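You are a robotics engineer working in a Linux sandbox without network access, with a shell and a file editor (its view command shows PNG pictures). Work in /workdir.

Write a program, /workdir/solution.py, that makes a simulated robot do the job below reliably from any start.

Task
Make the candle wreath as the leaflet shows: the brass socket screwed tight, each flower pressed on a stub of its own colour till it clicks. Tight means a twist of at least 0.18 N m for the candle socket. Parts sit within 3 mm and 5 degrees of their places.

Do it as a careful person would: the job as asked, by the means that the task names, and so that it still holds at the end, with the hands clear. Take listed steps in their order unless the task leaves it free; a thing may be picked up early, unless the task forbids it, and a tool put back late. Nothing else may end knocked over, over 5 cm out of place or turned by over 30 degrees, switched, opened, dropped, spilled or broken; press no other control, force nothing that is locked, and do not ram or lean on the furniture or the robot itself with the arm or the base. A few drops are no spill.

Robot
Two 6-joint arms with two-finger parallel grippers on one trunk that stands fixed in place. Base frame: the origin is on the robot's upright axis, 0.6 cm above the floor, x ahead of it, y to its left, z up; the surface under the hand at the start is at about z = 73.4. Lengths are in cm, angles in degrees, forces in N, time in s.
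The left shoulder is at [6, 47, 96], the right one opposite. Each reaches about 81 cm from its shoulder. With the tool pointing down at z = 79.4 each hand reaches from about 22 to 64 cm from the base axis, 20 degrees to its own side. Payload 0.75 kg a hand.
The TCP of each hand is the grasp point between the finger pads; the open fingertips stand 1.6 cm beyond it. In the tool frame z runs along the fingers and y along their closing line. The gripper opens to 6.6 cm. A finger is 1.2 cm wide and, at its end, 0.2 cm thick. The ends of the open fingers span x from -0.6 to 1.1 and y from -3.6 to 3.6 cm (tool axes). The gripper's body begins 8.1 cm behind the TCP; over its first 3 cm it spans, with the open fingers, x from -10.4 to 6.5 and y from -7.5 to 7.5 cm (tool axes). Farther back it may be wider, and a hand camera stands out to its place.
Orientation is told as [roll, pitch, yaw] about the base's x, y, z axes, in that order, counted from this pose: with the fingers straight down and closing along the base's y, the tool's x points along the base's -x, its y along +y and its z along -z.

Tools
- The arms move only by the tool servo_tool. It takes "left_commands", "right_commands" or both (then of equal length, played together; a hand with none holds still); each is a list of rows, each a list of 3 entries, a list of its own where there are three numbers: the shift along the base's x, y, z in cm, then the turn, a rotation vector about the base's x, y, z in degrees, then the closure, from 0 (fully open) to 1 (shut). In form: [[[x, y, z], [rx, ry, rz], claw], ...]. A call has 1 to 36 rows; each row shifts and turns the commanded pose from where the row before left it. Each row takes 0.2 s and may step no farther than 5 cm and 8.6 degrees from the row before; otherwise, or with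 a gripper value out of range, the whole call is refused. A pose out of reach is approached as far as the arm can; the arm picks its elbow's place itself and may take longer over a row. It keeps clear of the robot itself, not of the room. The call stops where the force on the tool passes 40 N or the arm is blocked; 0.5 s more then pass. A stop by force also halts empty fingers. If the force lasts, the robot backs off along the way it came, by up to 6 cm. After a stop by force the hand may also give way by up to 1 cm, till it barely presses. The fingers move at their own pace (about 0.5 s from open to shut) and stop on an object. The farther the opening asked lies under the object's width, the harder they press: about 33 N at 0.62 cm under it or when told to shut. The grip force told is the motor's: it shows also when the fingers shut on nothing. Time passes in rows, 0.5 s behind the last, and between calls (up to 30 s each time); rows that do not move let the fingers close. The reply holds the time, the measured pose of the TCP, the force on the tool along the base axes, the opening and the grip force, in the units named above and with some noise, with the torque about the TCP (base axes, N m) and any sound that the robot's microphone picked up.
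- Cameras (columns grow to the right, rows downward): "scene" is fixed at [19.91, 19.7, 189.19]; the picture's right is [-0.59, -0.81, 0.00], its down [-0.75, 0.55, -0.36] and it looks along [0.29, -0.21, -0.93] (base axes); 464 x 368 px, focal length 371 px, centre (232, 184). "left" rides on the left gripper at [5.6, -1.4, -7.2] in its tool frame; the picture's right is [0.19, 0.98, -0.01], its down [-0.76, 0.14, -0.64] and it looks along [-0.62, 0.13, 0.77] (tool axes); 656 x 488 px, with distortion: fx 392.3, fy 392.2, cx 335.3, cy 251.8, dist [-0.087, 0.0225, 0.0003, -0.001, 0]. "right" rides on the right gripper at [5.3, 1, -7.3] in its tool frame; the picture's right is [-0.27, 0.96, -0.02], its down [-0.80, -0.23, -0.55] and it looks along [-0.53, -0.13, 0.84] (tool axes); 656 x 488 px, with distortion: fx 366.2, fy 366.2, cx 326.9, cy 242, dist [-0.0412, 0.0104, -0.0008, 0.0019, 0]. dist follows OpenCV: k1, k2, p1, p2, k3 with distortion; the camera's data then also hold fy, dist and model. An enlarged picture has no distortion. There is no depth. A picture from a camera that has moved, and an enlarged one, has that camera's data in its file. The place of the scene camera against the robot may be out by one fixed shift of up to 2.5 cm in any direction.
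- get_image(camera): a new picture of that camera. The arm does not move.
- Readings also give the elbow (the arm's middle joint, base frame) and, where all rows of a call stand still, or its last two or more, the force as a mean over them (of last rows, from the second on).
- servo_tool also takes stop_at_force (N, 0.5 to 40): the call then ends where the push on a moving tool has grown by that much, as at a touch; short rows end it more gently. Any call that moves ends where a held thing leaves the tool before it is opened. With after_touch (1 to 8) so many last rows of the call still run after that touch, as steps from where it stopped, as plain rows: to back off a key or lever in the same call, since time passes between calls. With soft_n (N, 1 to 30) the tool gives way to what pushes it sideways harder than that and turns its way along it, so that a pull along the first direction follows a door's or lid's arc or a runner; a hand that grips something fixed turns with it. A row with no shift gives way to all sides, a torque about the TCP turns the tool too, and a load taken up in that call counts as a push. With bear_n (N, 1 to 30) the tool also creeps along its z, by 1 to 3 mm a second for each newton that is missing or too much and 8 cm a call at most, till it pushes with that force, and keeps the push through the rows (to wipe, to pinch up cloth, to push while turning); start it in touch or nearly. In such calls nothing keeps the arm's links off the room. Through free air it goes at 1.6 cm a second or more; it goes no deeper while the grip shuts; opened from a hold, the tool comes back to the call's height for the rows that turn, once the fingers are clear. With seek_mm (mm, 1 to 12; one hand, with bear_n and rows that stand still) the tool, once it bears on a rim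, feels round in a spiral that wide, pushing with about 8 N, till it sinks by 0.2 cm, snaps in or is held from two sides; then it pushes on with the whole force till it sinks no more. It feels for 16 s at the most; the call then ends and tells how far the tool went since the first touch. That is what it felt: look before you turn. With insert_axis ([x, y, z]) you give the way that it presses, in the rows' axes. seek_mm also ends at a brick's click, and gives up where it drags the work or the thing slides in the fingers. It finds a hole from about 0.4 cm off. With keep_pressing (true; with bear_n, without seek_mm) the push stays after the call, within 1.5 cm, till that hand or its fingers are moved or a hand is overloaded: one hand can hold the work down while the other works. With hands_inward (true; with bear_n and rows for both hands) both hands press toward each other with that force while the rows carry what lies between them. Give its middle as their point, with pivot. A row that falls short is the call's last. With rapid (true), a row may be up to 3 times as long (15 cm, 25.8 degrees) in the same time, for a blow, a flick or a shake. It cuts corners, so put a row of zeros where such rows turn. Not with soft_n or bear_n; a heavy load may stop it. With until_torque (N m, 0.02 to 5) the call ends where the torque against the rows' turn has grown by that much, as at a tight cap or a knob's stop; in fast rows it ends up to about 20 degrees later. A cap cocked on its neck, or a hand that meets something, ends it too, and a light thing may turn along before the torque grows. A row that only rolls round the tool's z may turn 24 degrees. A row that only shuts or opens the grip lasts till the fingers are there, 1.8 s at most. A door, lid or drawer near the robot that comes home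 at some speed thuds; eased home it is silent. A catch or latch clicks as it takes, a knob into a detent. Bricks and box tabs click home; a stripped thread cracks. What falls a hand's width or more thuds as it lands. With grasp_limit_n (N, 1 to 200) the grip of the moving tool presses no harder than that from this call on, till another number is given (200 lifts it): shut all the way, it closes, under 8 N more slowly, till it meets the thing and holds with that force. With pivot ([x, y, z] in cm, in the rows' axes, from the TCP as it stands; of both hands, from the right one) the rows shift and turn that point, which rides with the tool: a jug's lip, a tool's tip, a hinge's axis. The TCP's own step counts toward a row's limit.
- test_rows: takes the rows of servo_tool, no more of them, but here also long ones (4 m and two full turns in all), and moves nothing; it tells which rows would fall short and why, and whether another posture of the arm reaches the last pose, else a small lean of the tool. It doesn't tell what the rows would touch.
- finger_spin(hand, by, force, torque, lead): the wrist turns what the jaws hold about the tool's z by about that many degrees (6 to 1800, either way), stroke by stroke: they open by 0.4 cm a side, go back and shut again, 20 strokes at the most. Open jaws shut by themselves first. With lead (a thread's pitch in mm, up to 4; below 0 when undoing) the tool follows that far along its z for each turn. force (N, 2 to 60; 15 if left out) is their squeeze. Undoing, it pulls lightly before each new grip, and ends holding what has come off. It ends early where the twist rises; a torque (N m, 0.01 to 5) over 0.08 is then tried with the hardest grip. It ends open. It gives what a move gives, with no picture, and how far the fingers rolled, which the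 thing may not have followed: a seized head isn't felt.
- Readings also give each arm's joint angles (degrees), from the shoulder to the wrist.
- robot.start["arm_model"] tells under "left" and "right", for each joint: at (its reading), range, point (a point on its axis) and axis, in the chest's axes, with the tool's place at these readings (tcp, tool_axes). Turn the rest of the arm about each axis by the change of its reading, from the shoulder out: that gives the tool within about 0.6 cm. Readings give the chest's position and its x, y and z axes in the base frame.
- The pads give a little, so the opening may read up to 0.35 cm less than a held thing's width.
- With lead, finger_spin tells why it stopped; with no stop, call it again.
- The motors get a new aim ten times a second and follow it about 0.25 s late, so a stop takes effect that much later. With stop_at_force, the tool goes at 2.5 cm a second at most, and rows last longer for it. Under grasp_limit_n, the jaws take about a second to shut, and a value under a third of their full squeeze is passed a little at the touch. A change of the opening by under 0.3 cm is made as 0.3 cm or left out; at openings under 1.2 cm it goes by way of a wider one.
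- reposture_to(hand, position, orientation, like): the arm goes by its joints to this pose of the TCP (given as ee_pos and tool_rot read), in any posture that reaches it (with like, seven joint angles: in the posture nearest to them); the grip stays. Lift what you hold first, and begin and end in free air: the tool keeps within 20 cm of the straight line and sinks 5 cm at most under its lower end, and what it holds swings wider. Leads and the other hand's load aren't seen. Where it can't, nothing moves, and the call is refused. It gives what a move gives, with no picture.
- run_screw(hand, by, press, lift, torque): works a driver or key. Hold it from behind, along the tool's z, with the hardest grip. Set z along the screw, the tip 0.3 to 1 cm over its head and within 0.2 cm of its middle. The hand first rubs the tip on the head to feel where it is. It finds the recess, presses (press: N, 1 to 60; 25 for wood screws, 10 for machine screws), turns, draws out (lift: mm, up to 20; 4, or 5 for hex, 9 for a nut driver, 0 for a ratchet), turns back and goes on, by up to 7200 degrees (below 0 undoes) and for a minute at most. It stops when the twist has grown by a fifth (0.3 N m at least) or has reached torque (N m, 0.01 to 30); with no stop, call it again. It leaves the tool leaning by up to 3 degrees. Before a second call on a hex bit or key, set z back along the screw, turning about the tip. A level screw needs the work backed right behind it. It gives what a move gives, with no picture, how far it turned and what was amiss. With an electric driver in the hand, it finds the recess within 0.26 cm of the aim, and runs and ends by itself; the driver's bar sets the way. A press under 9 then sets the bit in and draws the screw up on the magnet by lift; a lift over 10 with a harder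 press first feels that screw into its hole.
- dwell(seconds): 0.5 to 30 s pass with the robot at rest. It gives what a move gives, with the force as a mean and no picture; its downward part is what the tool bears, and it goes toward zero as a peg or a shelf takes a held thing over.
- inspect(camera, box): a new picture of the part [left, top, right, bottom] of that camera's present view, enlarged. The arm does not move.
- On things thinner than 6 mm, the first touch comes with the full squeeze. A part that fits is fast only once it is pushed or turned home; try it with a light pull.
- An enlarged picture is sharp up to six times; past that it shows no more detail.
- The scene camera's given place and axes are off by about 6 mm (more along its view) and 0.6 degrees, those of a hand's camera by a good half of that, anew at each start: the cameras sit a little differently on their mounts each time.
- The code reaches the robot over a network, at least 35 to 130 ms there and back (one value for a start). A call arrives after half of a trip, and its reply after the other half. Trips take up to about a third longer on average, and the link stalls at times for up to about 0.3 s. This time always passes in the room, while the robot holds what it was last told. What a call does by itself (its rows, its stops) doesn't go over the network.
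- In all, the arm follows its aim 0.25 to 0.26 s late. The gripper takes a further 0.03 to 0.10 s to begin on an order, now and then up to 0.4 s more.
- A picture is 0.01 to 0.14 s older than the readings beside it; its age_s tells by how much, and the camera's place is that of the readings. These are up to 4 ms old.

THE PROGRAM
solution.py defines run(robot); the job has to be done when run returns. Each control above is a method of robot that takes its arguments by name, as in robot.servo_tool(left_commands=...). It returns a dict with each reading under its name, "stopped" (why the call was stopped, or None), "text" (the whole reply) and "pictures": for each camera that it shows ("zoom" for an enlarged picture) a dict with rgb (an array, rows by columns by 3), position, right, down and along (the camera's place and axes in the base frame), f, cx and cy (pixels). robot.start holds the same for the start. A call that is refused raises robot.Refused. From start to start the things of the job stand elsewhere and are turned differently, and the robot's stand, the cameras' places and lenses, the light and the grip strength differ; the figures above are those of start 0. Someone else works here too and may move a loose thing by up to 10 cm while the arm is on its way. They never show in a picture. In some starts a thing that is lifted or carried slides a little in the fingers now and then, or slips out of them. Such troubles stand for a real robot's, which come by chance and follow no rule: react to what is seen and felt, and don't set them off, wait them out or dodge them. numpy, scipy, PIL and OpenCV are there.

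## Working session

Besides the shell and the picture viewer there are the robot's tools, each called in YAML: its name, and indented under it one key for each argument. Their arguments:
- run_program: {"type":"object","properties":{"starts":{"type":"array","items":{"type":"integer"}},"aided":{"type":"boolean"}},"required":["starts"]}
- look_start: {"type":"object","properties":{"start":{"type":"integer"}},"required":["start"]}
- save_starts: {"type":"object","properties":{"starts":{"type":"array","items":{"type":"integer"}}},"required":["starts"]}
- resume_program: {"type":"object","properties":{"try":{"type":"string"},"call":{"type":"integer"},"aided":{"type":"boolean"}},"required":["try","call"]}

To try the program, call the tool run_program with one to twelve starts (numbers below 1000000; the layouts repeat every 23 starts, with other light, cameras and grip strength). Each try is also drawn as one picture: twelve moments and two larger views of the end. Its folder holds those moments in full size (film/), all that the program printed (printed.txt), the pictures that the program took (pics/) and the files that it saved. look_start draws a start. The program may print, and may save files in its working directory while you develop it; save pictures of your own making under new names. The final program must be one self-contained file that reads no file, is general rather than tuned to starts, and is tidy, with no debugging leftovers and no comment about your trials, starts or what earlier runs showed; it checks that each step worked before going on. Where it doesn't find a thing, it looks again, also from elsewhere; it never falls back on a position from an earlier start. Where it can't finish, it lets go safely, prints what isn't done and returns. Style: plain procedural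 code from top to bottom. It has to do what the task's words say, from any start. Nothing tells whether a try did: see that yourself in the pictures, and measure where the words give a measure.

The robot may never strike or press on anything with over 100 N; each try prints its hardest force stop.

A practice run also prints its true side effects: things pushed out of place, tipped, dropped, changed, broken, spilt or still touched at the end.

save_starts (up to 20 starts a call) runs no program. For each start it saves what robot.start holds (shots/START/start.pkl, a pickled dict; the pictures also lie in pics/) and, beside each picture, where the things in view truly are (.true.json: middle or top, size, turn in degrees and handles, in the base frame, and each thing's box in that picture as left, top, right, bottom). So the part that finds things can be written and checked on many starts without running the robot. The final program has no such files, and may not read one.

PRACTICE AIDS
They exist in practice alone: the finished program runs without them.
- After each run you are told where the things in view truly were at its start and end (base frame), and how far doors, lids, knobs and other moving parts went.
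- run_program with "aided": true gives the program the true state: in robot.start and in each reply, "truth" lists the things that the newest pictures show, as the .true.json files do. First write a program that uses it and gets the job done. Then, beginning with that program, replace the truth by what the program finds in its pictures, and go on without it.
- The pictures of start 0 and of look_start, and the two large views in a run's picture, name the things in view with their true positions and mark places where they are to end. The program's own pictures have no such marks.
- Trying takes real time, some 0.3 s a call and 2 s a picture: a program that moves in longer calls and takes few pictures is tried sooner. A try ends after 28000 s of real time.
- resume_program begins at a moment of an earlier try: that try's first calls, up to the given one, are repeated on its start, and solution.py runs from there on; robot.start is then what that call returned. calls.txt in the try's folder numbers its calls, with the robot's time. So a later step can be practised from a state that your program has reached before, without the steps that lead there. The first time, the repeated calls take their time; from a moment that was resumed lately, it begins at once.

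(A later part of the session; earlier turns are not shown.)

```bash
cd /workdir && cat src/40_arms.py src/45_room.py
```

```text
# ---------------------------------------------------------------- the arms
# Joint angles run from the waist to the wrist. "q" are the true ones; the motors read q - zero.

SIDES = {"left": -1, "right": 1}
SHOULDERS = {"left": shift([6, 47, 96]), "right": shift([6, -47, 96])}
UPPER_ARM, FOREARM, HAND_LENGTH = np.array([6.0, 0.0, 30.0]), 30.0, 19.98
FINGERS_DOWN = np.diag([-1.0, 1, -1, 1])
JOINTS_LOW, JOINTS_HIGH = np.array([-120, -50, 24, -140, 16, -165]), np.array([120, 68.5, 150, 140, 120, 165])
SAG, DEAD_BAND = np.array([0, 1.1, 0.45, 0, 0.1, 0]), np.array([0.14, 0.8, 0.2, 0.1, 0.03, 0.05])
STIFFNESS = np.array([120, 255, 227, 65, 120, 30])
OPENING, FINGERTIP = 6.6, np.array([0.33, 0.0, 1.47])
FINGER_SECTIONS = [(-8.1, -2.4, 2.4, 0.6, 2.9), (-5.0, -2.9, 2.5, 0.55, 2.9), (-3.0, -1.76, 1.71, 0.43, 2.12),
                   (1.47, -0.17, 0.83, 0.0, 0.15)]
FINGER_RINGS = np.array([np.c_[rectangle(*section[1:]), [section[0]] * 4] for section in FINGER_SECTIONS])
FINGERS = {side: [hull(rings.reshape(-1, 3) * [1, side, 1]) for rings in (FINGER_RINGS[:3], FINGER_RINGS[2:])]
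           for side in (-1, 1)}
LINK_HULLS = [[hull(block(-3, 9, -5.5, 5.5, 0, 33))],
              [hull(block(-3, 3, -5.5, 5.5, -3, 9)), hull(block(-2.8, 2.8, -3.8, 3.8, 9, 33))],
              [hull(block(-2.5, 2.5, -7.8, 7.8, -11.5, -7.8)), hull(block(-3.6, 3.6, -4.5, 4.5, -23, -10.4)),
               hull(block(-10.8, -3, -2.6, 2.6, -15, -9.3))]]
CAMERA_HULL = hull(block(-1.3, 1.3, -1.3, 1.3, -2.4, -0.05))


class Trouble(Exception):
    """A step that did not work."""


def links(q):
    """The poses of upper arm, forearm and tool against the shoulder."""
    upper = turn(Z * q[0]) @ turn(Y * q[1])
    fore = upper @ shift(UPPER_ARM) @ turn(Y * q[2]) @ turn(Z * q[3])
    return upper, fore, fore @ shift(Z * FOREARM) @ turn(Y * q[4]) @ turn(Z * q[5]) @ shift(Z * HAND_LENGTH)


def joints_for(tools):
    """The joint angles for tool poses given against the shoulder; too far a pose gets a straight arm."""
    x, y, z = np.moveaxis(tools[..., :3, 3] - HAND_LENGTH * tools[..., :3, 2], -1, 0)
    far, upper, crank = np.sqrt(x * x + y * y + z * z), length(UPPER_ARM), np.arctan2(UPPER_ARM[0], UPPER_ARM[2])
    waist = np.arctan2(y, x)
    shoulder = np.arccos(z / far) - np.arccos(np.clip((far ** 2 + upper ** 2 - FOREARM ** 2) / (2 * far * upper), -1, 1))
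    elbow = np.arccos(np.clip((far ** 2 - upper ** 2 - FOREARM ** 2) / (2 * upper * FOREARM), -1, 1))
    slope = shoulder + elbow
    along = np.stack([np.cos(waist) * np.sin(slope), np.sin(waist) * np.sin(slope), np.cos(slope)], axis=-1)
    across = np.stack([-np.sin(waist), np.cos(waist), 0 * waist], axis=-1)
    m = np.stack([np.cross(across, along), across, along], axis=-2) @ tools[..., :3, :3]
    wrist = [np.arctan2(m[..., 1, 2], m[..., 0, 2]), np.arccos(np.clip(m[..., 2, 2], -1, 1)),
             np.arctan2(m[..., 2, 1], -m[..., 2, 0])]
    return np.degrees(np.stack([waist, shoulder - crank, elbow + crank] + wrist, axis=-1))


def tool_at(arm, q):
    return arm["mount"] @ links(q)[2]


def reach(arm, tools):
    return joints_for(inverse(arm["mount"]) @ tools)


def in_range(q, slack=0):
    return np.all((q >= JOINTS_LOW - slack) & (q <= JOINTS_HIGH + slack), axis=-1)


def parked(arm):
    return np.array([85.0 * SIDES[arm["hand"]], -25, 115, 0, 90, 0])


def other(job, arm):
    return next(each for each in job["arms"] if each is not arm)


def fingertips(width):
    """The ends of the fingers as a solid in the tool frame."""
    rings = np.r_[FINGER_RINGS[2:], [np.tile(FINGER_RINGS[-1].mean(0), (4, 1))]] + Y * width / 2
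    return joined([loft((rings * [1, side, 1])[:, ::side], "other", 0.1) for side in (-1, 1)])


def arm_hulls(arm, q, width):
    """The convex pieces of an arm, each with its pose; the fingers come first."""
    frames = [arm["mount"] @ frame for frame in links(q)]
    fingers = [(piece, frames[2] @ shift(Y * side * width / 2)) for side in (-1, 1) for piece in FINGERS[side]]
    body = [(piece, frame) for pieces, frame in zip(LINK_HULLS, frames) for piece in pieces]
    return fingers + body + [(CAMERA_HULL, frames[2] @ arm["eye"])]


def new_arm(robot, hand):
    model = robot.start["arm_model"][hand]
    tool = shift(robot.start[hand + "_ee_pos"])
    tool[:3, :3] = Rotation.from_matrix(np.transpose(model["tool_axes"])).as_matrix()
    lens = as_view(robot.start["pictures"][hand])
    eye = inverse(tool) @ lens["pose"]
    return {"hand": hand, "mount": SHOULDERS[hand], "zero": np.zeros(6), "lens": lens, "eye": eye, "told_eye": eye,
            "aim": joints_for(inverse(SHOULDERS[hand]) @ tool) - SAG, "way": np.zeros(6),
            "claw": 0.0, "load": None, "grip": None, "booked": []}


def listen(job, reply):
    job["heard"] += " ".join(line for line in reply["text"].splitlines() if line.startswith("heard"))


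def take_readings(job, reply):
    job["reply"] = reply
    listen(job, reply)
    for arm in job["arms"]:
        hand = arm["hand"]
        tool = shift(reply[hand + "_ee_pos"])
        tool[:3, :3] = Rotation.from_euler("xyz", reply[hand + "_tool_rot"], degrees=True).as_matrix()
        arm["read"] = joints_for(inverse(SHOULDERS[hand]) @ tool @ FINGERS_DOWN)
        arm["q"] = arm["read"] + arm["zero"]
        arm["tool"] = tool_at(arm, arm["q"])
        arm["width"] = reply[hand + "_gripper_width"]
        arm["force"] = np.array(reply.get(hand + "_mean force", reply[hand + "_contact_force"]))
        arm["twist"] = reply[hand + "_moment"][2]
        if arm["load"]:
            arm["load"]["pose"] = arm["tool"] @ arm["grip"]


def rows_between(arm, start, end, pace):
    """Rows that take the aim along a straight line in joint space, by up to pace degrees each."""
    count = int(np.abs(end - start)[:5].max() / pace) + 1
    while True:
        tools = [links(q)[2] for q in np.linspace(start, end, count + 1)]
        steps = [(place(b) - place(a), turn_vector(b @ inverse(a))) for a, b in zip(tools, tools[1:])]
        if all(length(step) < 4.9 and length(spin) < 8.5 for step, spin in steps):
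            return [[step.tolist(), spin.tolist(), arm["claw"]] for step, spin in steps]
        count += 1


def steer(job, arm, aims, pace, rest=0, **options):
    """Send the motors through these aims. Tells whether the whole way was played."""
    rows = []
    for aim in aims:
        aim = np.minimum(np.maximum(aim, JOINTS_LOW - 6), JOINTS_HIGH + [6, 1.3, 6, 6, 5, 6])
        rows += rows_between(arm, arm["aim"], aim, pace)
        arm["aim"] = aim
    rows += [[[0, 0, 0], [0, 0, 0], arm["claw"]]] * rest
    for first in range(0, len(rows), 36):
        reply = job["robot"].servo_tool(**{arm["hand"] + "_commands": rows[first:first + 36]}, **options)
        take_readings(job, reply)
        stopped = reply["stopped"] or "out of reach" in reply["text"]
        if stopped:
            arm["aim"] = arm["read"] - SAG
        if arm["load"] and arm["width"] < 0.35:
            lost, arm["load"] = arm["load"], None
            raise Trouble("the %s has slipped out of the fingers" % lost["kind"])
        if stopped:
            return False
    return True


def glide(job, arm, path, pace=7.0, rest=0, learn=0.7, **options):
    """Move through true joint angles. The aim leads by sag and friction; a miss in free air corrects it."""
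    aims, last = [], arm["q"]
    for q in path:
        way = np.where(np.abs(q - last) > 0.06, np.sign(q - last), arm["way"])
        if way[1] != arm["way"][1]:
            aims.append(last - arm["zero"] - SAG + way * DEAD_BAND)
        aims.append(q - arm["zero"] - SAG + way * DEAD_BAND)
        arm["way"], last = way, q
    done = steer(job, arm, aims, pace, rest, **options)
    if done:
        arm["aim"] = arm["aim"] - learn * np.clip(last - arm["q"], -1.5, 1.5)
    return done


def set_jaws(arm, width):
    """The jaws go to this width with the next move."""
    arm["claw"] = float(np.clip(1 - width / OPENING, 0, 1))


def line(start, end, step):
    """Poses along a straight line."""
    way, spin = place(end) - place(start), turn_vector(end @ inverse(start))
    shares = np.linspace(0, 1, int(max(length(way), length(spin) / 4) / step) + 2)[1:]
    return np.array([shift(way * share) @ turn(spin * share, place(start)) @ start for share in shares])


def move(job, arm, goal, step=1.0, learn=0.7):
    """Take the tool along a straight line."""
    path = reach(arm, line(arm["tool"], goal, step))
    if not in_range(path[-1], 5):
        raise Trouble("the %s arm does not reach its goal" % arm["hand"])
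    return glide(job, arm, path, rest=1, learn=learn)


def raised(arm, q, height=5.0):
    """The posture with the tool about this much higher, by the shoulder alone."""
    return q - np.eye(6)[1] * np.degrees(height / length((place(tool_at(arm, q)) - place(arm["mount"]))[:2]))


def work_jaws(job, arm, width, force=200):
    set_jaws(arm, width)
    steer(job, arm, [], 1, rest=2, grasp_limit_n=force)


def push(job, arm, goal, point, force, **options):
    """Keep the tool at the goal and press down at a point, by setting each soft joint's aim beyond it."""
    q = reach(arm, goal)
    local = moved(inverse(goal), point)
    drops = np.array([point[2] - moved(tool_at(arm, q + step), local)[2] for step in np.eye(6) * 0.1]) / 0.1
    return glide(job, arm, [q + force * drops * np.degrees(1) ** 2 / 100 / STIFFNESS], 0.6, 2, 0, **options)


# ---------------------------------------------------------------- keeping clear and looking

STAND = grid(np.arange(10, 20), np.arange(-68, 69)) + Z * 83.5


def ground(job, points):
    """The height of the table, the board or the base under each point."""
    size = job["size"]
    on_board = np.all(np.abs(moved(inverse(job["board"]["pose"]), points)[..., :2]) < BOARD_HALF * size, axis=-1)
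    on_base = length((points - place(job["base"]["pose"]))[..., :2]) < BASE_RADIUS * size
    return job["board"]["pose"][2, 3] + size * np.where(on_base, BASE_THICKNESS, (on_board - 1.0) * BOARD_THICKNESS)


def obstacles(job, arm, spare=()):
    """Points on the things in the room but the spared ones; for a given arm, on the other arm as well."""
    things = [thing for thing in job["things"] if not any(thing is each for each in (*spare, arm and arm["load"]))]
    clouds = [moved(thing["pose"], thing["solid"]["skin"]) for thing in things] + [job["clutter"], STAND]
    if arm:
        mate = other(job, arm)
        for piece, pose in (each for q in (mate["q"], *mate["booked"]) for each in arm_hulls(mate, q, mate["width"])):
            a, b = piece["faces"].reshape(-1, 3), np.roll(piece["faces"], 1, axis=1).reshape(-1, 3)
            clouds.append(moved(pose, np.linspace(a, b, 6).reshape(-1, 3)))
    return cKDTree(np.concatenate(clouds))


def gap(job, hulls, tree, grounded=True):
    """The least distance of convex pieces from the obstacles and the ground, up to 3 cm."""
    least = 3.0
    for piece, pose in hulls:
        corners = moved(pose, piece["corners"])
        middle = corners.mean(0)
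        near = tree.data[tree.query_ball_point(middle, length(corners - middle).max() + least)]
        if len(near):
            planes = piece["planes"] @ inverse(pose)
            least = min(least, (near @ planes[:, :3].T + planes[:, 3]).max(1).min())
        if grounded and corners[:, 2].min() < job["base"]["pose"][2, 3] + least:
            least = min(least, (corners[:, 2] - ground(job, corners)).min())
    return least


def clearance(job, arm, q, tree):
    hulls = arm_hulls(arm, q, max(arm["width"], OPENING * (1 - arm["claw"])))
    if arm["load"]:
        hulls.append((arm["load"]["hull"], tool_at(arm, q) @ arm["grip"]))
    return gap(job, hulls, tree)


def detours(start, goal):
    """Ways through joint space: straight, with the arm raised ever more, and then by way of other postures."""
    yield [start, goal]
    lifts = [np.array([0, -rise, fold * rise, 0, 0, 0]) for rise in (3, 6, 10, 15, 22, 34, 50) for fold in (0, 0.6)]
    for lift in lifts:
        yield [start, start + lift, goal + lift, goal]
    chance = np.random.default_rng(0)
    for _ in range(60):
        one, two = chance.choice(lifts[:10], 2)
        between = (start + goal) / 2 + chance.uniform([-20, -50, -20, -40, -40, -60], [20, -10, 30, 40, 20, 60])
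        yield [start, start + one, between, goal + two, goal]


def route(job, arm, goal):
    """A way to the goal that keeps well clear of everything, except where it begins and ends."""
    tree = obstacles(job, arm)
    first, last = clearance(job, arm, arm["q"], tree), clearance(job, arm, goal, tree)
    for margin, growth in ((2.0, 0.2), (1.0, 0.05), (0.2, 0.0)):
        for path in detours(arm["q"], goal):
            path[1:-1] = [np.clip(q, JOINTS_LOW, JOINTS_HIGH) for q in path[1:-1]]
            steps = np.concatenate([np.linspace(a, b, int(np.abs((b - a) * [1, 1, 0.8, 0.4, 0.4, 0.2]).max() / 1.5) + 2)[1:]
                                    for a, b in zip(path, path[1:])])
            if all(clearance(job, arm, q, tree) >= min(margin, first - 0.2 + growth * k, last - 0.4 + growth * (len(steps) - k))
                   for k, q in enumerate(steps)):
                return path[1:]
    raise Trouble("no free way for the %s arm" % arm["hand"])


def travel(job, arm, goal):
    for _ in range(3):
        if glide(job, arm, route(job, arm, goal), 5.0 if arm["load"] else 7.0, rest=2):
            return
    raise Trouble("the %s arm is held up" % arm["hand"])


def park(job, arm):
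    if np.abs(arm["q"] - parked(arm)).max() > 8:
        travel(job, arm, parked(arm))


def camera_view(job, arm):
    """What a hand's camera (or, with no arm, the scene camera) would see, without a new picture."""
    return dict(arm["lens"], pose=arm["tool"] @ arm["eye"]) if arm else job["scene"]


def picture(job, arm, box):
    taken = job["robot"].inspect(camera=arm["hand"] if arm else "scene", box=[int(edge) for edge in box])
    listen(job, taken)
    hulls = [each for limb in job["arms"] for each in arm_hulls(limb, limb["q"], limb["width"])[:4 if limb is arm else None]]
    screens = np.concatenate([moved(pose, piece["faces"]) for piece, pose in hulls])
    return dict(as_view(taken["pictures"]["zoom"]), pose=camera_view(job, arm)["pose"], screens=screens)


def look(job, arm, middle=None, radius=0.0):
    """An undistorted picture, enlarged to a ball if one is given."""
    lens = camera_view(job, arm)
    size = np.array(lens["rgb"].shape[1::-1])
    if middle is None:
        return picture(job, arm, [0, 0, *size])
    half = size / 2 * np.clip(2.2 * lens["f"] * radius / length(middle - place(lens["pose"])) / size[1], 1 / 6, 1)
    centre = np.clip(project(lens, middle), half, size - half)
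    return picture(job, arm, [*(centre - half), *(centre + half)])


def viewpoints(arm, target, distances):
    """Postures in which the hand's camera sees the target past the fingertips, and the ways it then looks."""
    ray = unit(FINGERTIP + X * 1.6 - place(arm["eye"]))
    level = turn_onto(ray, -Z)
    turns = np.array([turn(Z * bearing) @ turn(-Y * slant) @ turn(Z * roll) @ level for slant in range(10, 80, 10)
                      for bearing in range(0, 360, 15) for roll in range(0, 360, 30)])
    tools = np.concatenate([shift(target) @ turns @ shift(-place(arm["eye"]) - ray * far) for far in distances])
    q = reach(arm, tools)
    good = in_range(q) & (q[:, 2] > 32) & (q[:, 4] > 22) & (np.abs(q[:, 3]) < 100) & (np.abs(q[:, 5]) < 140)
    return q[good], tools[good, :3, :3] @ ray


def scene_mosaic(job, zoom=4):
    """One enlarged picture of the whole work area."""
    lens = job["scene"]
    size = np.array(lens["rgb"].shape[1::-1])
    pixels = project(lens, grid(np.arange(*AREA_X), np.arange(*AREA_Y)) + Z * job["base"]["pose"][2, 3])
    rgb = np.zeros((size[1] * zoom, size[0] * zoom, 3), np.uint8)
    whole = dict(lens, rgb=rgb, f=lens["f"] * zoom, c=(lens["c"] + 0.5) * zoom - 0.5)
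    for tile in np.unique(pixels[in_picture(lens, pixels)] * zoom // size, axis=0):
        part = picture(job, None, [*(tile * size / zoom), *((tile + 1) * size / zoom)])
        factor = whole["f"] / part["f"]
        onto = np.c_[np.eye(2) * factor, whole["c"] - factor * part["c"]]
        (left, top), (right, bottom) = (tile * size).astype(int), ((tile + 1) * size).astype(int)
        spread = cv2.warpAffine(part["rgb"], onto, rgb.shape[1::-1], borderMode=cv2.BORDER_REPLICATE)
        rgb[top:bottom, left:right] = spread[top:bottom, left:right]
        whole["screens"] = part["screens"]
    return whole
```

```bash
cd /workdir && cat src/50_calibration.py src/60_grips.py
```

```text
# ---------------------------------------------------------------- finding the base and calibrating on it

AREA_X, AREA_Y, ROUGH_HEIGHT = (20, 90), (-68, 68), 76.3
ROUGH_MIDDLE = np.array([np.mean(AREA_X), np.mean(AREA_Y), ROUGH_HEIGHT])
ZERO_SPREAD, EYE_SPREAD, MOUNT_SPREAD = [1, 0.5, 0.5, 3, 1.5, 2], [0.3, 0.3] + [0.6] * 4, [0.3] * 6


def find_base(view, sizes, middle):
    """The base's pose and size in a scene picture, sought around a point at its height."""
    shifts = grid(np.arange(-22, 22, 0.4), np.arange(-32, 32, 0.4))
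    coarse = close_up(view, middle + shifts, BASE_RADIUS, 2.5)
    scores = np.array([sweep(coarse, scaled(base_disc(), size), shift(middle), shifts) for size in sizes])
    i, j = np.unravel_index(scores.argmax(), scores.shape)
    pose = fit(scaled(base_disc(), sizes[i]), shift(middle + shifts[j]), [view], [1, 1, 0, 0, 0, 0, 0.03], reach=0.8)[0]
    size = sizes[i] * length(pose[:3, 0])
    solid = scaled(base_solid(), size)
    near = close_up(view, moved(pose, solid["skin"]), 1, 5)
    yaw = max(range(0, 45, 2), key=lambda yaw: sweep(near, solid, standing(place(pose), yaw), patch(0.2, 0.2)).max())
    fits = [fit(solid, standing(place(pose), yaw + step), [view], [1, 1, 0, 0, 0, 3]) for step in range(0, 360, 45)]
    pose, shares, _ = max(fits, key=lambda found: found[1][0])
    if shares[0] < 0.5:
        raise Trouble("the base is not in sight")
    return pose, size


def sighting(arm, view, solid, pose, spread, reach):
    """A solid's pose against a hand's camera, with the weights of its six figures."""
    frame = shift(place(pose) - place(view["pose"])) @ view["pose"]
    for each in (reach, reach / 2):
        pose, shares, doubt = fit(solid, pose, [view], spread, frame, each)
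    weights = np.linalg.cholesky(np.linalg.inv(doubt + np.diag([0.015] * 3 + [0.04] * 3) ** 2)).T
    return {"arm": arm, "read": arm["read"], "seen": inverse(view["pose"]) @ pose, "weights": weights, "share": shares[0]}


def sight_base(job, arm, view):
    base, eye = job["base"], place(view["pose"])
    coarse = close_up(view, moved(base["pose"], base["solid"]["skin"]), 7, 4)
    shifts = patch(6, 0.25) @ view["pose"][:3, :3].T
    way = place(base["pose"]) - eye
    rolled = [turn(unit(way) * roll, eye) @ base["pose"] for roll in (-5, -2.5, 0, 2.5, 5)]
    scores = np.array([sweep(coarse, base["solid"], pose, shifts) for pose in rolled])
    i, j = np.unravel_index(scores.argmax(), scores.shape)
    pose = turn_onto(way, way + shifts[j], eye) @ rolled[i]
    return dict(sighting(arm, view, base["solid"], pose, [2, 2, 2, 4, 4, 4], 1.2), size=job["size"])


def adjust(job, sightings):
    """Find the joints' zeros, the seats of arms and cameras and the base's pose and size from sightings."""
    spread = np.r_[3, 3, 3, 5, 0.05, (ZERO_SPREAD + EYE_SPREAD + MOUNT_SPREAD) * 2]
    first_pose, first_size = job["base"]["pose"], job["size"]

    def misses(state):
        values = state * spread
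        job["base"]["pose"], job["size"] = first_pose @ standing(values[:3], values[3]), first_size + values[4]
        for arm, (zero, eye, mount) in zip(job["arms"], values[5:].reshape(2, 3, 6)):
            arm.update(zero=zero, eye=arm["told_eye"] @ twist(eye), mount=SHOULDERS[arm["hand"]] @ twist(mount))
        rows = [state]
        for each in sightings:
            arm, target = each["arm"], np.eye(4)
            if "size" in each:
                target = inverse(tool_at(arm, each["read"] + arm["zero"])) @ job["base"]["pose"]
            due = inverse(arm["eye"]) @ target
            off = place(due) - place(each["seen"]) * job["size"] / each.get("size", job["size"])
            rows.append(each["weights"] @ np.r_[off, turn_vector(due @ inverse(each["seen"]))])
        return np.concatenate(rows)

    left = misses(least_squares(misses, np.zeros(len(spread)), loss="soft_l1", f_scale=3, x_scale="jac").x)
    job["base"]["solid"] = scaled(base_solid(), job["size"])
    return np.median(np.abs(left[len(spread):]))


def calibrate(job):
    """Each hand looks at its own fingers and, from widely differing postures, at the base."""
    sightings = []
    for arm in job["arms"]:
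        postures = viewpoints(arm, place(job["base"]["pose"]), (24, 33, 42))[0]
        tree = obstacles(job, arm)
        chosen = []
        apart = length(postures - np.median(postures, axis=0))
        while len(chosen) < 9 and apart.max() > 0:
            q = postures[apart.argmax()]
            free = clearance(job, arm, q, tree) >= 3 and tool_at(arm, q)[2, 3] > ROUGH_HEIGHT + 14
            chosen += [q] * int(free)
            apart = np.minimum(apart, length((postures - q) * [3, 2, 2, 1, 1, 0.7]) * (1 if free else 1e6))
        while chosen:
            q = chosen.pop(np.argmin([np.abs(q - arm["q"]).max() for q in chosen]))
            set_jaws(arm, OPENING - 2.4 * (len(chosen) % 3 == 1))
            try:
                travel(job, arm, q)
            except Trouble:
                continue
            view = look(job, arm)
            sightings.append(sight_base(job, arm, view))
            bare = dict(view, screens=view["screens"][:0])
            sightings.append(sighting(arm, bare, fingertips(arm["width"]), arm["tool"], [0.5] * 3 + [1] * 3, 1.0))
        park(job, arm)
    sightings = [each for each in sightings if each["share"] > 0.55]
    if sum("size" in each for each in sightings) < 12 or adjust(job, sightings) > 2:
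        raise Trouble("the cameras could not be calibrated on the base")
    take_readings(job, job["reply"])


def new_thing(kind, solid, pose):
    return {"kind": kind, "solid": solid, "pose": pose, "hull": hull(outermost(solid["faces"].reshape(-1, 3)))}


def lay_out_board(job, pose):
    job["board"].update(new_thing("board", scaled(board_fittings(), job["size"]), pose))
    job["leaflet"].update(new_thing("leaflet", leaflet_solid(), pose))


def new_job(robot):
    job = {"robot": robot, "arms": [new_arm(robot, hand) for hand in SIDES], "board": {}, "leaflet": {},
           "scene": as_view(robot.start["pictures"]["scene"]), "base": {"pose": shift(Z * ROUGH_HEIGHT)}, "heard": ""}
    job["things"] = [job["base"], job["board"], job["leaflet"]]
    take_readings(job, robot.start)
    return job


def begin(job):
    """Fold the arms away, find the base and bring both arms and all cameras into one frame."""
    for arm in job["arms"]:
        glide(job, arm, [raised(arm, arm["q"], 9), parked(arm)], rest=2)
    pose, job["size"] = find_base(scene_mosaic(job, 3), np.arange(0.84, 1.12, 0.02), ROUGH_MIDDLE)
    job["base"].update(new_thing("base", scaled(base_solid(), job["size"]), pose))
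    lay_out_board(job, pose @ shift(-Z * BASE_THICKNESS * job["size"]))
    job["clutter"] = grid(np.arange(*AREA_X), np.arange(*AREA_Y)) + Z * (ROUGH_HEIGHT + 11)
    calibrate(job)
    job["kit"] = kit(job["size"])
    job["base"].update(job["kit"]["base"], pose=job["base"]["pose"], lift=0)
    down = shift(-Z * BASE_THICKNESS * job["size"])
    lay_out_board(job, job["base"]["pose"] @ down)
    mosaic = scene_mosaic(job)
    whole = joined([job["base"]["solid"], posed(scaled(board_solid(), job["size"]), down)])
    seen = standing(on_level(mosaic, project(mosaic, place(pose)), job["base"]["pose"][2, 3]), heading(pose[:3, 0]))
    for reach in (1.0, 0.4):
        seen = fit(whole, seen, [mosaic], [2, 2, 2, 0.5, 0.5, 0.5], reach=reach, expected=job["base"]["pose"])[0]
    mosaic["pose"] = job["scene"]["pose"] = job["base"]["pose"] @ inverse(seen) @ mosaic["pose"]
    return mosaic


# ---------------------------------------------------------------- planning grips
# A hold is where the fingers may close on a part: middle, closing line, width and how poor a hold it is.
# A grip is a tool pose in the part's frame. A part's "likes" are the turns that leave it looking the same.

PAD = np.array([0.33, 0.0, 1.1])
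HOVER, LIFT, REGRIP_COST = 4.0, 3.0, 7.0
BETWEEN_HANDS, ASIDE = [[31, 0], [31, 0], [31, 0], [33, 18], [33, -18]], [[33, 28], [33, -28]]


def grips_on(solid, holds, size):
    grips = []
    for middle, across, width, poor in holds:
        upright = shift(np.multiply(middle, size))
        upright[:3, :3] = np.transpose([np.cross(across, -Z), across, -Z])
        for lean in np.arange(0, 360, 7.5):
            tool = upright @ turn(Y * lean) @ shift(-PAD)
            skin = moved(inverse(tool), solid["skin"])
            skin[:, 1] = np.abs(skin[:, 1]) - width * size / 2
            if min((skin @ piece["planes"][:, :3].T + piece["planes"][:, 3]).max(1).min() for piece in FINGERS[1]) > -0.1:
                grips += [(upright @ turn(Y * lean) @ turn(Z * roll) @ shift(-PAD), width * size, poor) for roll in (0, 180)]
    return dict(zip(("grips", "widths", "poor"), map(np.array, zip(*grips))))


def kit(size):
    """For each kind of part: its solid, its grips, its likes and the ways it can rest on a table."""
    spins = [turn(Z * angle) for angle in range(0, 360, 15)]
    over = turn(X * 180, Z * CHIMNEY_HEIGHT * size / 2)
    flower = [(Z * 2.3, Y, 3.85, 0), (Z * 0.7, Y, 1.8, 3)], spins, [-Z, X * 1.8 - Z, Z]
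    kinds = {
        "ring": (ring_solid(), [(Z * 0.7, Y, 5.81, 0), (Z * 0.95, Y, 5.81, 0.5)], spins, [-Z, Z, X]),
        "socket": (socket_solid(), [(X * PAD[0] / size + Z * 2.3, Y, 3.09, 0.5), (Z * 2.5, Y, 3.09, 0), (Z * 1.7, Y, 3.09, 0.5)],
                   spins[::2], [-Z, X, Z]),
        "base": (base_solid(), [(Z * 0.9 - X * SLOT_OUT, Y, 3.17, 0)], spins[:1], [-Z]),
        "arc": (arc_solid(), [((toward(angle) - X) * STUB_CIRCLE + Z * 1.1, toward(angle + skew), 3.62 + abs(skew) / 24,
                               (angle / 20) ** 2 + abs(skew) / 2) for skew in range(-30, 31, 15)
                              for angle in range(-32, 33, 16 if skew else 8)], spins[:1], [-Z]),
        "pink flower": (flower_solid("pink"), *flower),
        "yellow flower": (flower_solid("yellow"), *flower),
        "bow": (bow_solid(), [(Z * 3.0, Y, 1.2, 0)] + [([0, y, 3.38], X, 6.0, 2) for y in (-0.25, 0.25)],
                spins[::12], [-Z, Y]),
        "candle": (candle_solid(), [(Z * z, Y, 2.21, abs(z - 4.2) / 3) for z in (3.2, 4.2, 5.2)], spins, [-Z, X]),
        "chimney": (chimney_solid(), [(Z * z, Y, 5.0, abs(z - 6.5) / 3) for z in (5.2, 6.5, 8, 9.3)],
                    spins + [over @ spin for spin in spins], [-Z, X])}
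    made = {}
    for kind, (solid, holds, likes, downs) in kinds.items():
        solid = scaled(solid, size)
        middle = solid["skin"].mean(0)
        rests = [turn_onto(down + 1e-9 * X, -Z) @ shift(-middle) for down in downs]
        rests = [shift(-Z * moved(rest, solid["faces"])[..., 2].min()) @ rest for rest in rests]
        made[kind] = dict(new_thing(kind, solid, None), likes=np.array(likes), rests=rests, middle=middle,
                          radius=length(solid["skin"] - middle).max(), **grips_on(solid, holds, size))
    return made


def middle_of(part, pose=None):
    return moved(part["pose"] if pose is None else pose, part["middle"])


def strain(q, tools):
    """How awkward these postures are: a straight elbow or wrist, a rolled forearm or a leaning hand."""
    lean = np.degrees(np.arccos(np.clip(-tools[..., 2, 2], -1, 1)))
    cost = ((np.maximum(50 - q[..., 2], 0) / 14) ** 2 + (np.maximum(40 - q[..., 4], 0) / 16) ** 2 + (q[..., 3] / 70) ** 2
            + (q[..., 5] / 130) ** 2 + (lean / 35) ** 2 + (tools[..., 2, 1] / 0.3) ** 2)
    return np.where(in_range(q), cost, np.inf)


def options(arm, part, pose, lift, extra):
    """The grips with which an arm reaches a part at this pose: their numbers, tool poses and costs."""
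    tools = (pose @ part["likes"])[:, None] @ part["grips"]
    extra = np.broadcast_to(extra, len(part["grips"]))
    like, grip = np.nonzero((tools[..., 2, 2] < -0.3) & (np.abs(tools[..., 2, 1]) < 0.4) & np.isfinite(extra))
    tools = tools[like, grip]
    cost = np.max([strain(reach(arm, each), each) for each in (tools, shift(Z * lift) @ tools)], axis=0) + extra[grip]
    good = np.isfinite(cost) & in_range(reach(arm, tools @ shift(-Z * HOVER)))
    return grip[good], tools[good], cost[good]


def room_for(job, arm, tool, width, lift, around, itself):
    """The widest opening with which the hand can come to this grip, leave it and lift it, or None."""
    way_in = reach(arm, np.array([tool @ shift(-Z * back) for back in (0, HOVER / 2, HOVER)]))
    way_in = [*way_in, raised(arm, way_in[-1], 2.5), raised(arm, way_in[-1])]
    way_up = reach(arm, np.array([shift(Z * up) @ tool for up in (lift / 2, lift)]))
    checks = [(q, around) for q in (*way_in, *way_up)] + [(q, itself) for q in way_in]
    if any(gap(job, arm_hulls(arm, q, 0)[4:], tree) < 0.9 for q, tree in checks):
        return None
    for opening in np.minimum(width + np.array([2.0, 1.3, 0.7]), OPENING):
        if all(gap(job, arm_hulls(arm, q, opening)[:4], tree) > 0.12 for q, tree in checks):
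            return opening
    return None


def cheapest_chain(job, part, stops, goals, extra, spare=()):
    """The cheapest carries that take a part to one of the goals, by way of any of the stops.

    Each stop and goal is a pose with the height from which it is entered and a cost. extra is what each
    grip costs on top at a goal. The spared things do not count as obstacles.
    """
    stations, count = [(part["pose"], part.get("lift", LIFT), 0)] + stops + goals, len(part["grips"])
    found = [(k * count, s, *options(arm, part, pose, lift, extra if s > len(stops) else 0))
             for k, arm in enumerate(job["arms"]) for s, (pose, lift, _) in enumerate(stations)]
    key = np.concatenate([first + grip for first, _, grip, _, _ in found])
    at = np.concatenate([np.full(len(grip), s) for _, s, grip, _, _ in found])
    tools = np.concatenate([each[3] for each in found])
    cost = np.concatenate([each[4] + stations[each[1]][2] for each in found]) + (part["poor"][key % count] + REGRIP_COST) / 2
    around, openings = obstacles(job, None, [part, *spare]), {}
    for _ in range(1500):
        left = np.where(np.arange(len(stations)) > len(stops), 0.0, np.inf)
        for _ in range(4):
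            held = np.full(2 * count, np.inf)
            np.minimum.at(held, key, cost + left[at])
            np.minimum.at(left, at, cost + held[key])
        if not np.isfinite(left[0]):
            break
        chain = []
        while not chain or at[chain[-1]] <= len(stops):
            chain.append(np.where(at == (at[chain[-1]] if chain else 0), cost + held[key], np.inf).argmin())
            chain.append(np.where(key == key[chain[-1]], cost + left[at], np.inf).argmin())
        fresh = set(chain) - set(openings)
        for i in fresh:
            (pose, lift, _), width = stations[at[i]], part["widths"][key[i] % count]
            openings[i] = room_for(job, job["arms"][key[i] // count], tools[i], width, lift, around,
                                   cKDTree(moved(pose, part["solid"]["skin"])))
            cost[i] += np.inf if openings[i] is None else (min(width + 2, OPENING) - openings[i]) ** 2
        if not fresh:
            return left[0], [{"arm": job["arms"][key[i] // count], "width": part["widths"][key[i] % count],
                              "grip": inverse(part["pose"]) @ tools[i], "wide": openings[i], "loose": openings[j],
                              "goal": tools[j] @ inverse(tools[i]) @ part["pose"]} for i, j in zip(chain[::2], chain[1::2])]
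    return np.inf, []


def free_spots(job, part, wishes):
    """Free places on the table in front of the board, near those wished for and out of the base's way."""
    spots = grid(np.arange(26, 50), np.arange(-40, 41))
    spots[:, 2] = ground(job, spots).min()
    margin = -moved(inverse(job["board"]["pose"]), spots)[:, 0] - BOARD_HALF[0] * job["size"]
    berth = length((spots - place(job["berth"]))[:, :2]) - BASE_RADIUS * job["size"]
    room = np.min([obstacles(job, None, [part]).query(spots + Z)[0], margin + 2, berth], axis=0) - part["radius"]
    chosen = []
    for wish in wishes:
        cost = length(spots[:, :2] - wish) / 3 - np.minimum(room, 6)
        best = np.where(room > 2.5, cost, np.inf).argmin()
        chosen += [spots[best]] * int(room[best] > 2.5)
        room[length(spots - spots[best]) < 5] = 0
    return chosen


def resting_poses(model, step=15):
    """The ways a part can rest at the origin; each with whether it then lies on its usual face."""
    return [(turn(Z * yaw) @ rest, face == 0) for face, rest in enumerate(model["rests"])
            for yaw in range(0, 360 if abs(rest[2, 2]) < 0.99 else 360 // len(model["likes"]), step)]


def table_stops(job, part, wishes):
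    return [(shift(spot) @ pose, LIFT, 0 if usual else 1.5) for spot in free_spots(job, part, wishes)
            for pose, usual in resting_poses(part)]


def plan(job, part, goals, extra=0.0, spare=()):
    """The cost and the carries that bring a part to one of the goals, putting it down in between if need be."""
    cost, carries = cheapest_chain(job, part, [], goals, extra, spare)
    if cost < 2 * REGRIP_COST + 2:
        return cost, carries
    return cheapest_chain(job, part, table_stops(job, part, BETWEEN_HANDS), goals, extra, spare)
```

```bash
cd /workdir && cat src/62_finding.py src/65_watching.py
```

```text
# ---------------------------------------------------------------- finding the loose parts
# A hue is red against green, green against blue and lightness, on a log scale and measured from the board's grey.

HUES = {"brass": ([0.15, 0.78, 0.1], [0.19, 0.4, 1.1]), "foot": ([0.15, 0.78, 0.1], [0.19, 0.4, 1.1]),
        "green": ([-0.42, 0.4, -0.4], [0.17, 0.3, 0.8]), "pink": ([0.36, -0.25, 0.3], [0.15, 0.15, 0.6]),
        "yellow": ([0.05, 0.8, 0.25], [0.11, 0.33, 0.55]), "purple": ([0.3, -0.7, -0.1], [0.15, 0.27, 0.7]),
        "cream": ([0.03, 0.14, 0.4], [0.1, 0.15, 0.5]), "glass": ([-0.09, 0.06, 0.05], [0.08, 0.19, 0.45])}


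def hue_at(view, points):
    rgb = sample(view["rgb"], project(view, points))
    return np.log(rgb + np.float32(8)) @ np.float32([[1, 0, 1 / 3], [-1, 1, 1 / 3], [0, -1, 1 / 3]]) - view.get("grey", 0)


def balanced(job, view):
    """The view with the hue that the board has in it."""
    points = moved(job["board"]["pose"], grid(np.arange(-12, 13), np.arange(-38, 39)))
    points = points[in_picture(view, project(view, points)) & (ground(job, points) < points[:, 2] + 0.5)]
    points = points[~hidden(place(view["pose"]), points, view["screens"])]
    return dict(view, grey=np.median(hue_at(view, points), axis=0) if len(points) > 60 else job["mosaic"]["grey"])


def likeness(view, points, paint):
    """How much the picture looks like this paint at these points, from 0 to 1."""
    usual, spread = np.float32(HUES[paint])
    return np.exp(-0.5 * ((hue_at(view, points) - usual) ** 2 @ spread ** -2))


def match(view, solid, pose, shifts):
    """How well a solid's outline and paint agree with a picture, for each of these shifts."""
    eye = moved(inverse(pose), place(view["pose"]))
    names = np.array(PAINTS)[solid["paint"]]
    i = np.flatnonzero(((unit(eye - solid["skin"]) * solid["normal"]).sum(1) > 0.2) & (names != "other"))
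    i = i[::len(i) // 50 + 1]
    i = i[~hidden(eye, solid["skin"][i], solid["faces"])]
    points = moved(pose, solid["skin"][i])[:, None] + shifts
    colour = sum(likeness(view, points[names[i] == name], name).sum(0) for name in set(names[i])) / max(len(i), 1)
    return sweep(view, solid, pose, shifts) * np.minimum(colour / 0.6, 1)


def rub_out(view, things):
    """Take what these things cover out of a close-up."""
    covered = np.zeros(view["rgb"].shape[:2], np.uint8)
    for thing in things:
        pixels = project(view, moved(thing["pose"], thing["solid"]["faces"]))
        for corners in pixels[np.abs(pixels).max((1, 2)) < 1e4]:
            cv2.fillConvexPoly(covered, corners.round().astype(np.int32), 1)
    near = cv2.dilate(covered, np.ones((3, 3), np.uint8))
    return dict(view, rgb=view["rgb"] * (1 - covered)[..., None], ways=view["ways"] * (1 - near)[..., None])


def candidates(view, spots, model, count):
    """The likeliest resting poses for one kind of part, each with whether it lies on its usual face."""
    paint = max(HUES, key=lambda name: np.sum(model["solid"]["paint"] == PAINTS.index(name)))
    spots = spots[likeness(view, patch(1.4, 0.7)[:, None] + spots + Z * 1.5, paint).mean(0) > 0.12]
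    tiles, found = spots[:, :2] // 9, []
    for tile in np.unique(tiles, axis=0):
        here = spots[np.all(tiles == tile, axis=1)]
        for pose, usual in resting_poses(model, 10 if model["radius"] > 5 else 15):
            scores = match(view, model["solid"], shift(here.mean(0)) @ pose, here - here.mean(0))
            for _ in range(3):
                found.append((scores.max(), shift(here[scores.argmax()]) @ pose, usual))
                scores[length(here - here[scores.argmax()]) < 2.5] = 0
    chosen = []
    for score, pose, usual in sorted(found, key=lambda each: -each[0]):
        alike = [each for each, _ in chosen if length(middle_of(model, pose) - middle_of(model, each)) < 3]
        if score > 0.1 and len(chosen) < count and all(abs(each[2, 2] - pose[2, 2]) > 0.1 for each in alike):
            chosen.append((pose, usual))
    return chosen


def overlap(one, two):
    def within(a, b):
        planes = b["hull"]["planes"] @ inverse(b["pose"]) @ a["pose"]
        return np.mean((a["solid"]["skin"] @ planes[:, :3].T + planes[:, 3]).max(1) < 0)
    return within(one, two) + within(two, one) > 0.25


def loose_parts(job):
    return [thing for thing in job["things"][3:] if "seat" not in thing]


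def fitted_parts(job):
    return [thing for thing in job["things"] if "seat" in thing]


def missing(job, kind):
    return (4 if kind == "arc" or "flower" in kind else 1) - sum(thing["kind"] == kind for thing in job["things"])


def find_parts(job, view):
    """Add the missing parts that a view shows to the things in the room."""
    spots = grid(np.arange(*AREA_X, 0.35), np.arange(*AREA_Y, 0.35))
    spots[:, 2] = ground(job, spots)
    spots = spots[in_picture(view, project(view, spots))]
    coarse, fine = (rub_out(close_up(view, spots, 6, detail), job["things"][1:]) for detail in (6, 10))
    busy = cv2.GaussianBlur(length(coarse["ways"]), (0, 0), 0.8 * coarse["per_cm"])
    spots = spots[sample(busy, project(coarse, spots + Z * 1.5)) > 0.2]
    rated = []
    for model in (model for kind, model in job["kit"].items() if missing(job, kind)):
        tilt = 8 if model["kind"] == "arc" else 0.5
        for pose, usual in candidates(coarse, spots, model, 3 * missing(job, model["kind"]) + 6):
            pose = fit(model["solid"], pose, [view], [0.5, 0.5, tilt / 20, tilt, tilt, 6], shift(middle_of(model, pose)), 0.5)[0]
            score = match(fine, model["solid"], pose, np.zeros((1, 3)))[0]
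            if score > (0.5 if model["kind"] in ("ring", "socket", "candle", "chimney") else 0.36):
                rated.append(dict(model, pose=pose, score=score + 0.08 * usual))
    for part in sorted(rated, key=lambda each: -each["score"]):
        if missing(job, part["kind"]) and not any(overlap(part, each) for each in loose_parts(job)):
            job["things"].append(part)


def find_clutter(job, view):
    """Points on a mound over whatever else covers the table."""
    spots = grid(np.arange(*AREA_X), np.arange(AREA_Y[0] - 12, AREA_Y[1] + 12)).reshape(AREA_X[1] - AREA_X[0], -1, 3)
    spots[..., 2] = ground(job, spots)
    view = rub_out(close_up(view, spots.reshape(-1, 3), 1, 2), job["things"])
    hue = hue_at(view, spots)
    table = (spots[..., 2] == spots[..., 2].min()) & (hue[..., 2] > -2)
    strange = table & (length((hue - np.median(hue[table], axis=0)) * [1, 0.6, 0]) > 0.12)
    depth = ndimage.distance_transform_edt(ndimage.binary_fill_holes(ndimage.binary_opening(strange, iterations=2)))
    return (spots + Z * np.minimum(depth, 6)[..., None])[depth > 0]


def look_around(job):
    """Seek the parts that the scene camera does not show with the hands' cameras."""
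    for target in grid([38, 62], [-48, -24, 0, 24, 48]) + Z * job["board"]["pose"][2, 3]:
        if not any(missing(job, kind) for kind in job["kit"]):
            return
        arm = min(job["arms"], key=lambda each: length(place(each["mount"]) - target))
        park(job, other(job, arm))
        postures, ways = viewpoints(arm, target, (36,))
        tree = obstacles(job, arm)
        order = np.argsort(ways[:, 2] + length(postures[:, 3::2]) / 400)
        for q in [q for q in postures[order[:30]] if clearance(job, arm, q, tree) >= 3][:1]:
            travel(job, arm, q)
            find_parts(job, balanced(job, look(job, arm)))


def survey(job, mosaic):
    """Find the base, the loose parts and what else is in the way."""
    base = job["base"]
    job["mosaic"] = balanced(job, mosaic)
    job["things"] = job["things"][:3] + fitted_parts(job)
    if refit(job, base, [mosaic], [0.5, 0.5, 0, 0, 0, 3], reach=0.8)[0] < 0.65:
        base["pose"] = find_base(among(job, mosaic, base), [job["size"]], place(base["pose"]))[0]
    put_base(job, base["pose"])
    find_parts(job, job["mosaic"])
    job["clutter"] = find_clutter(job, job["mosaic"])
    look_around(job)


# ---------------------------------------------------------------- watching the work


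def among(job, view, *things):
    """The view, with everything else that may hide these things."""
    others = [moved(each["pose"], each["solid"]["faces"]) for each in job["things"]
              if not any(each is thing for thing in things) and each["kind"] != "chimney"]
    return dict(view, screens=np.concatenate([view["screens"]] + others))


def refit(job, part, views, spread, frame=None, reach=0.5):
    """Refine a part's pose on these views and tell how much of its outline each of them shows."""
    pose, shares, _ = fit(part["solid"], part["pose"], [among(job, view, part) for view in views], spread, frame, reach)
    if len(part.get("likes", ())) > 12:
        pose = pose @ turn(-Z * turn_vector(inverse(part["pose"]) @ pose)[2])
    part["pose"] = pose
    return shares


def guess(job, part, views, about, turns, shifts):
    """Turn and shift a part in all these ways and keep the one that the views show best; small ones are likelier."""
    skin = moved(part["pose"], part["solid"]["skin"])
    near = [close_up(among(job, view, part), skin, 3, 9) for view in views]
    poses = [turn(each, about) @ part["pose"] for each in turns]
    scores = np.array([np.mean([sweep(view, part["solid"], pose, shifts) for view in near], axis=0) for pose in poses])
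    scores -= length(np.array(turns))[:, None] / 250 + length(shifts) / 15
    i, j = np.unravel_index(scores.argmax(), scores.shape)
    if length(turns[i]) > 0 or length(shifts[j]) > 0.45:
        part["pose"] = shift(shifts[j]) @ poses[i]


def take_post(job, arm, points, spare=None):
    """Bring a hand's camera where it sees these points from the side and across the other hand's view."""
    target, mate = points.mean(0), other(job, arm)
    postures, ways = viewpoints(arm, target, (19, 24, 30, 38))
    theirs = unit((target - place(mate["tool"] @ mate["eye"])) * [1, 1, 0])
    screens = np.concatenate([moved(pose, piece["faces"]) for piece, pose in arm_hulls(mate, mate["q"], mate["width"])])
    screens = among(job, {"screens": screens}, spare)["screens"]
    cost = (3 * (unit(ways * [1, 1, 0]) @ theirs) ** 2 + 6 * (ways[:, 2] + 0.45) ** 2 + np.linspace(0, 1.2, len(ways))
            + (postures[:, 3] / 150) ** 2 + (postures[:, 5] / 150) ** 2)
    tree, found = obstacles(job, arm), []
    for i in np.argsort(cost):
        if len(found) < 60 and clearance(job, arm, postures[i], tree) >= 2.9:
            found.append((cost[i] + 5 * hidden(place(tool_at(arm, postures[i]) @ arm["eye"]), points, screens).mean(), i))
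    for _, i in sorted(found)[:3]:
        try:
            return travel(job, arm, postures[i])
        except Trouble:
            continue
    raise Trouble("the %s hand finds no place to look from" % arm["hand"])


def put_base(job, pose):
    job["base"]["pose"] = pose
    for part in fitted_parts(job):
        if not any(part is arm["load"] for arm in job["arms"]):
            part["pose"] = pose @ part["seat"]


def watch(job, middle, radius):
    """The hands nearby look at a place on the base. The base is measured anew and each camera is placed against it."""
    base = job["base"]
    brass = [part for part in fitted_parts(job) if part["kind"] in ("ring", "socket")]
    solid = joined([base["solid"]] + [posed(part["solid"], part["seat"]) for part in brass])
    views = [look(job, arm, middle, radius) for arm in job["arms"] if length(place(arm["tool"]) - middle) < 40]
    clear = [among(job, view, base, *brass) for view in views]
    pose, shares, _ = fit(solid, base["pose"], clear, [0.4, 0.4, 0, 0, 0, 1.5], shift(middle), 0.6)
    if shares.max() < 0.45:
        raise Trouble("the base is not where it was")
    put_base(job, pose)
    seen = [fit(solid, pose, [view], [0.1] * 3 + [0.3] * 3, shift(middle), 0.2)[0] for view in clear]
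    return [dict(view, pose=pose @ inverse(each) @ view["pose"]) for view, each in zip(views, seen)]
```

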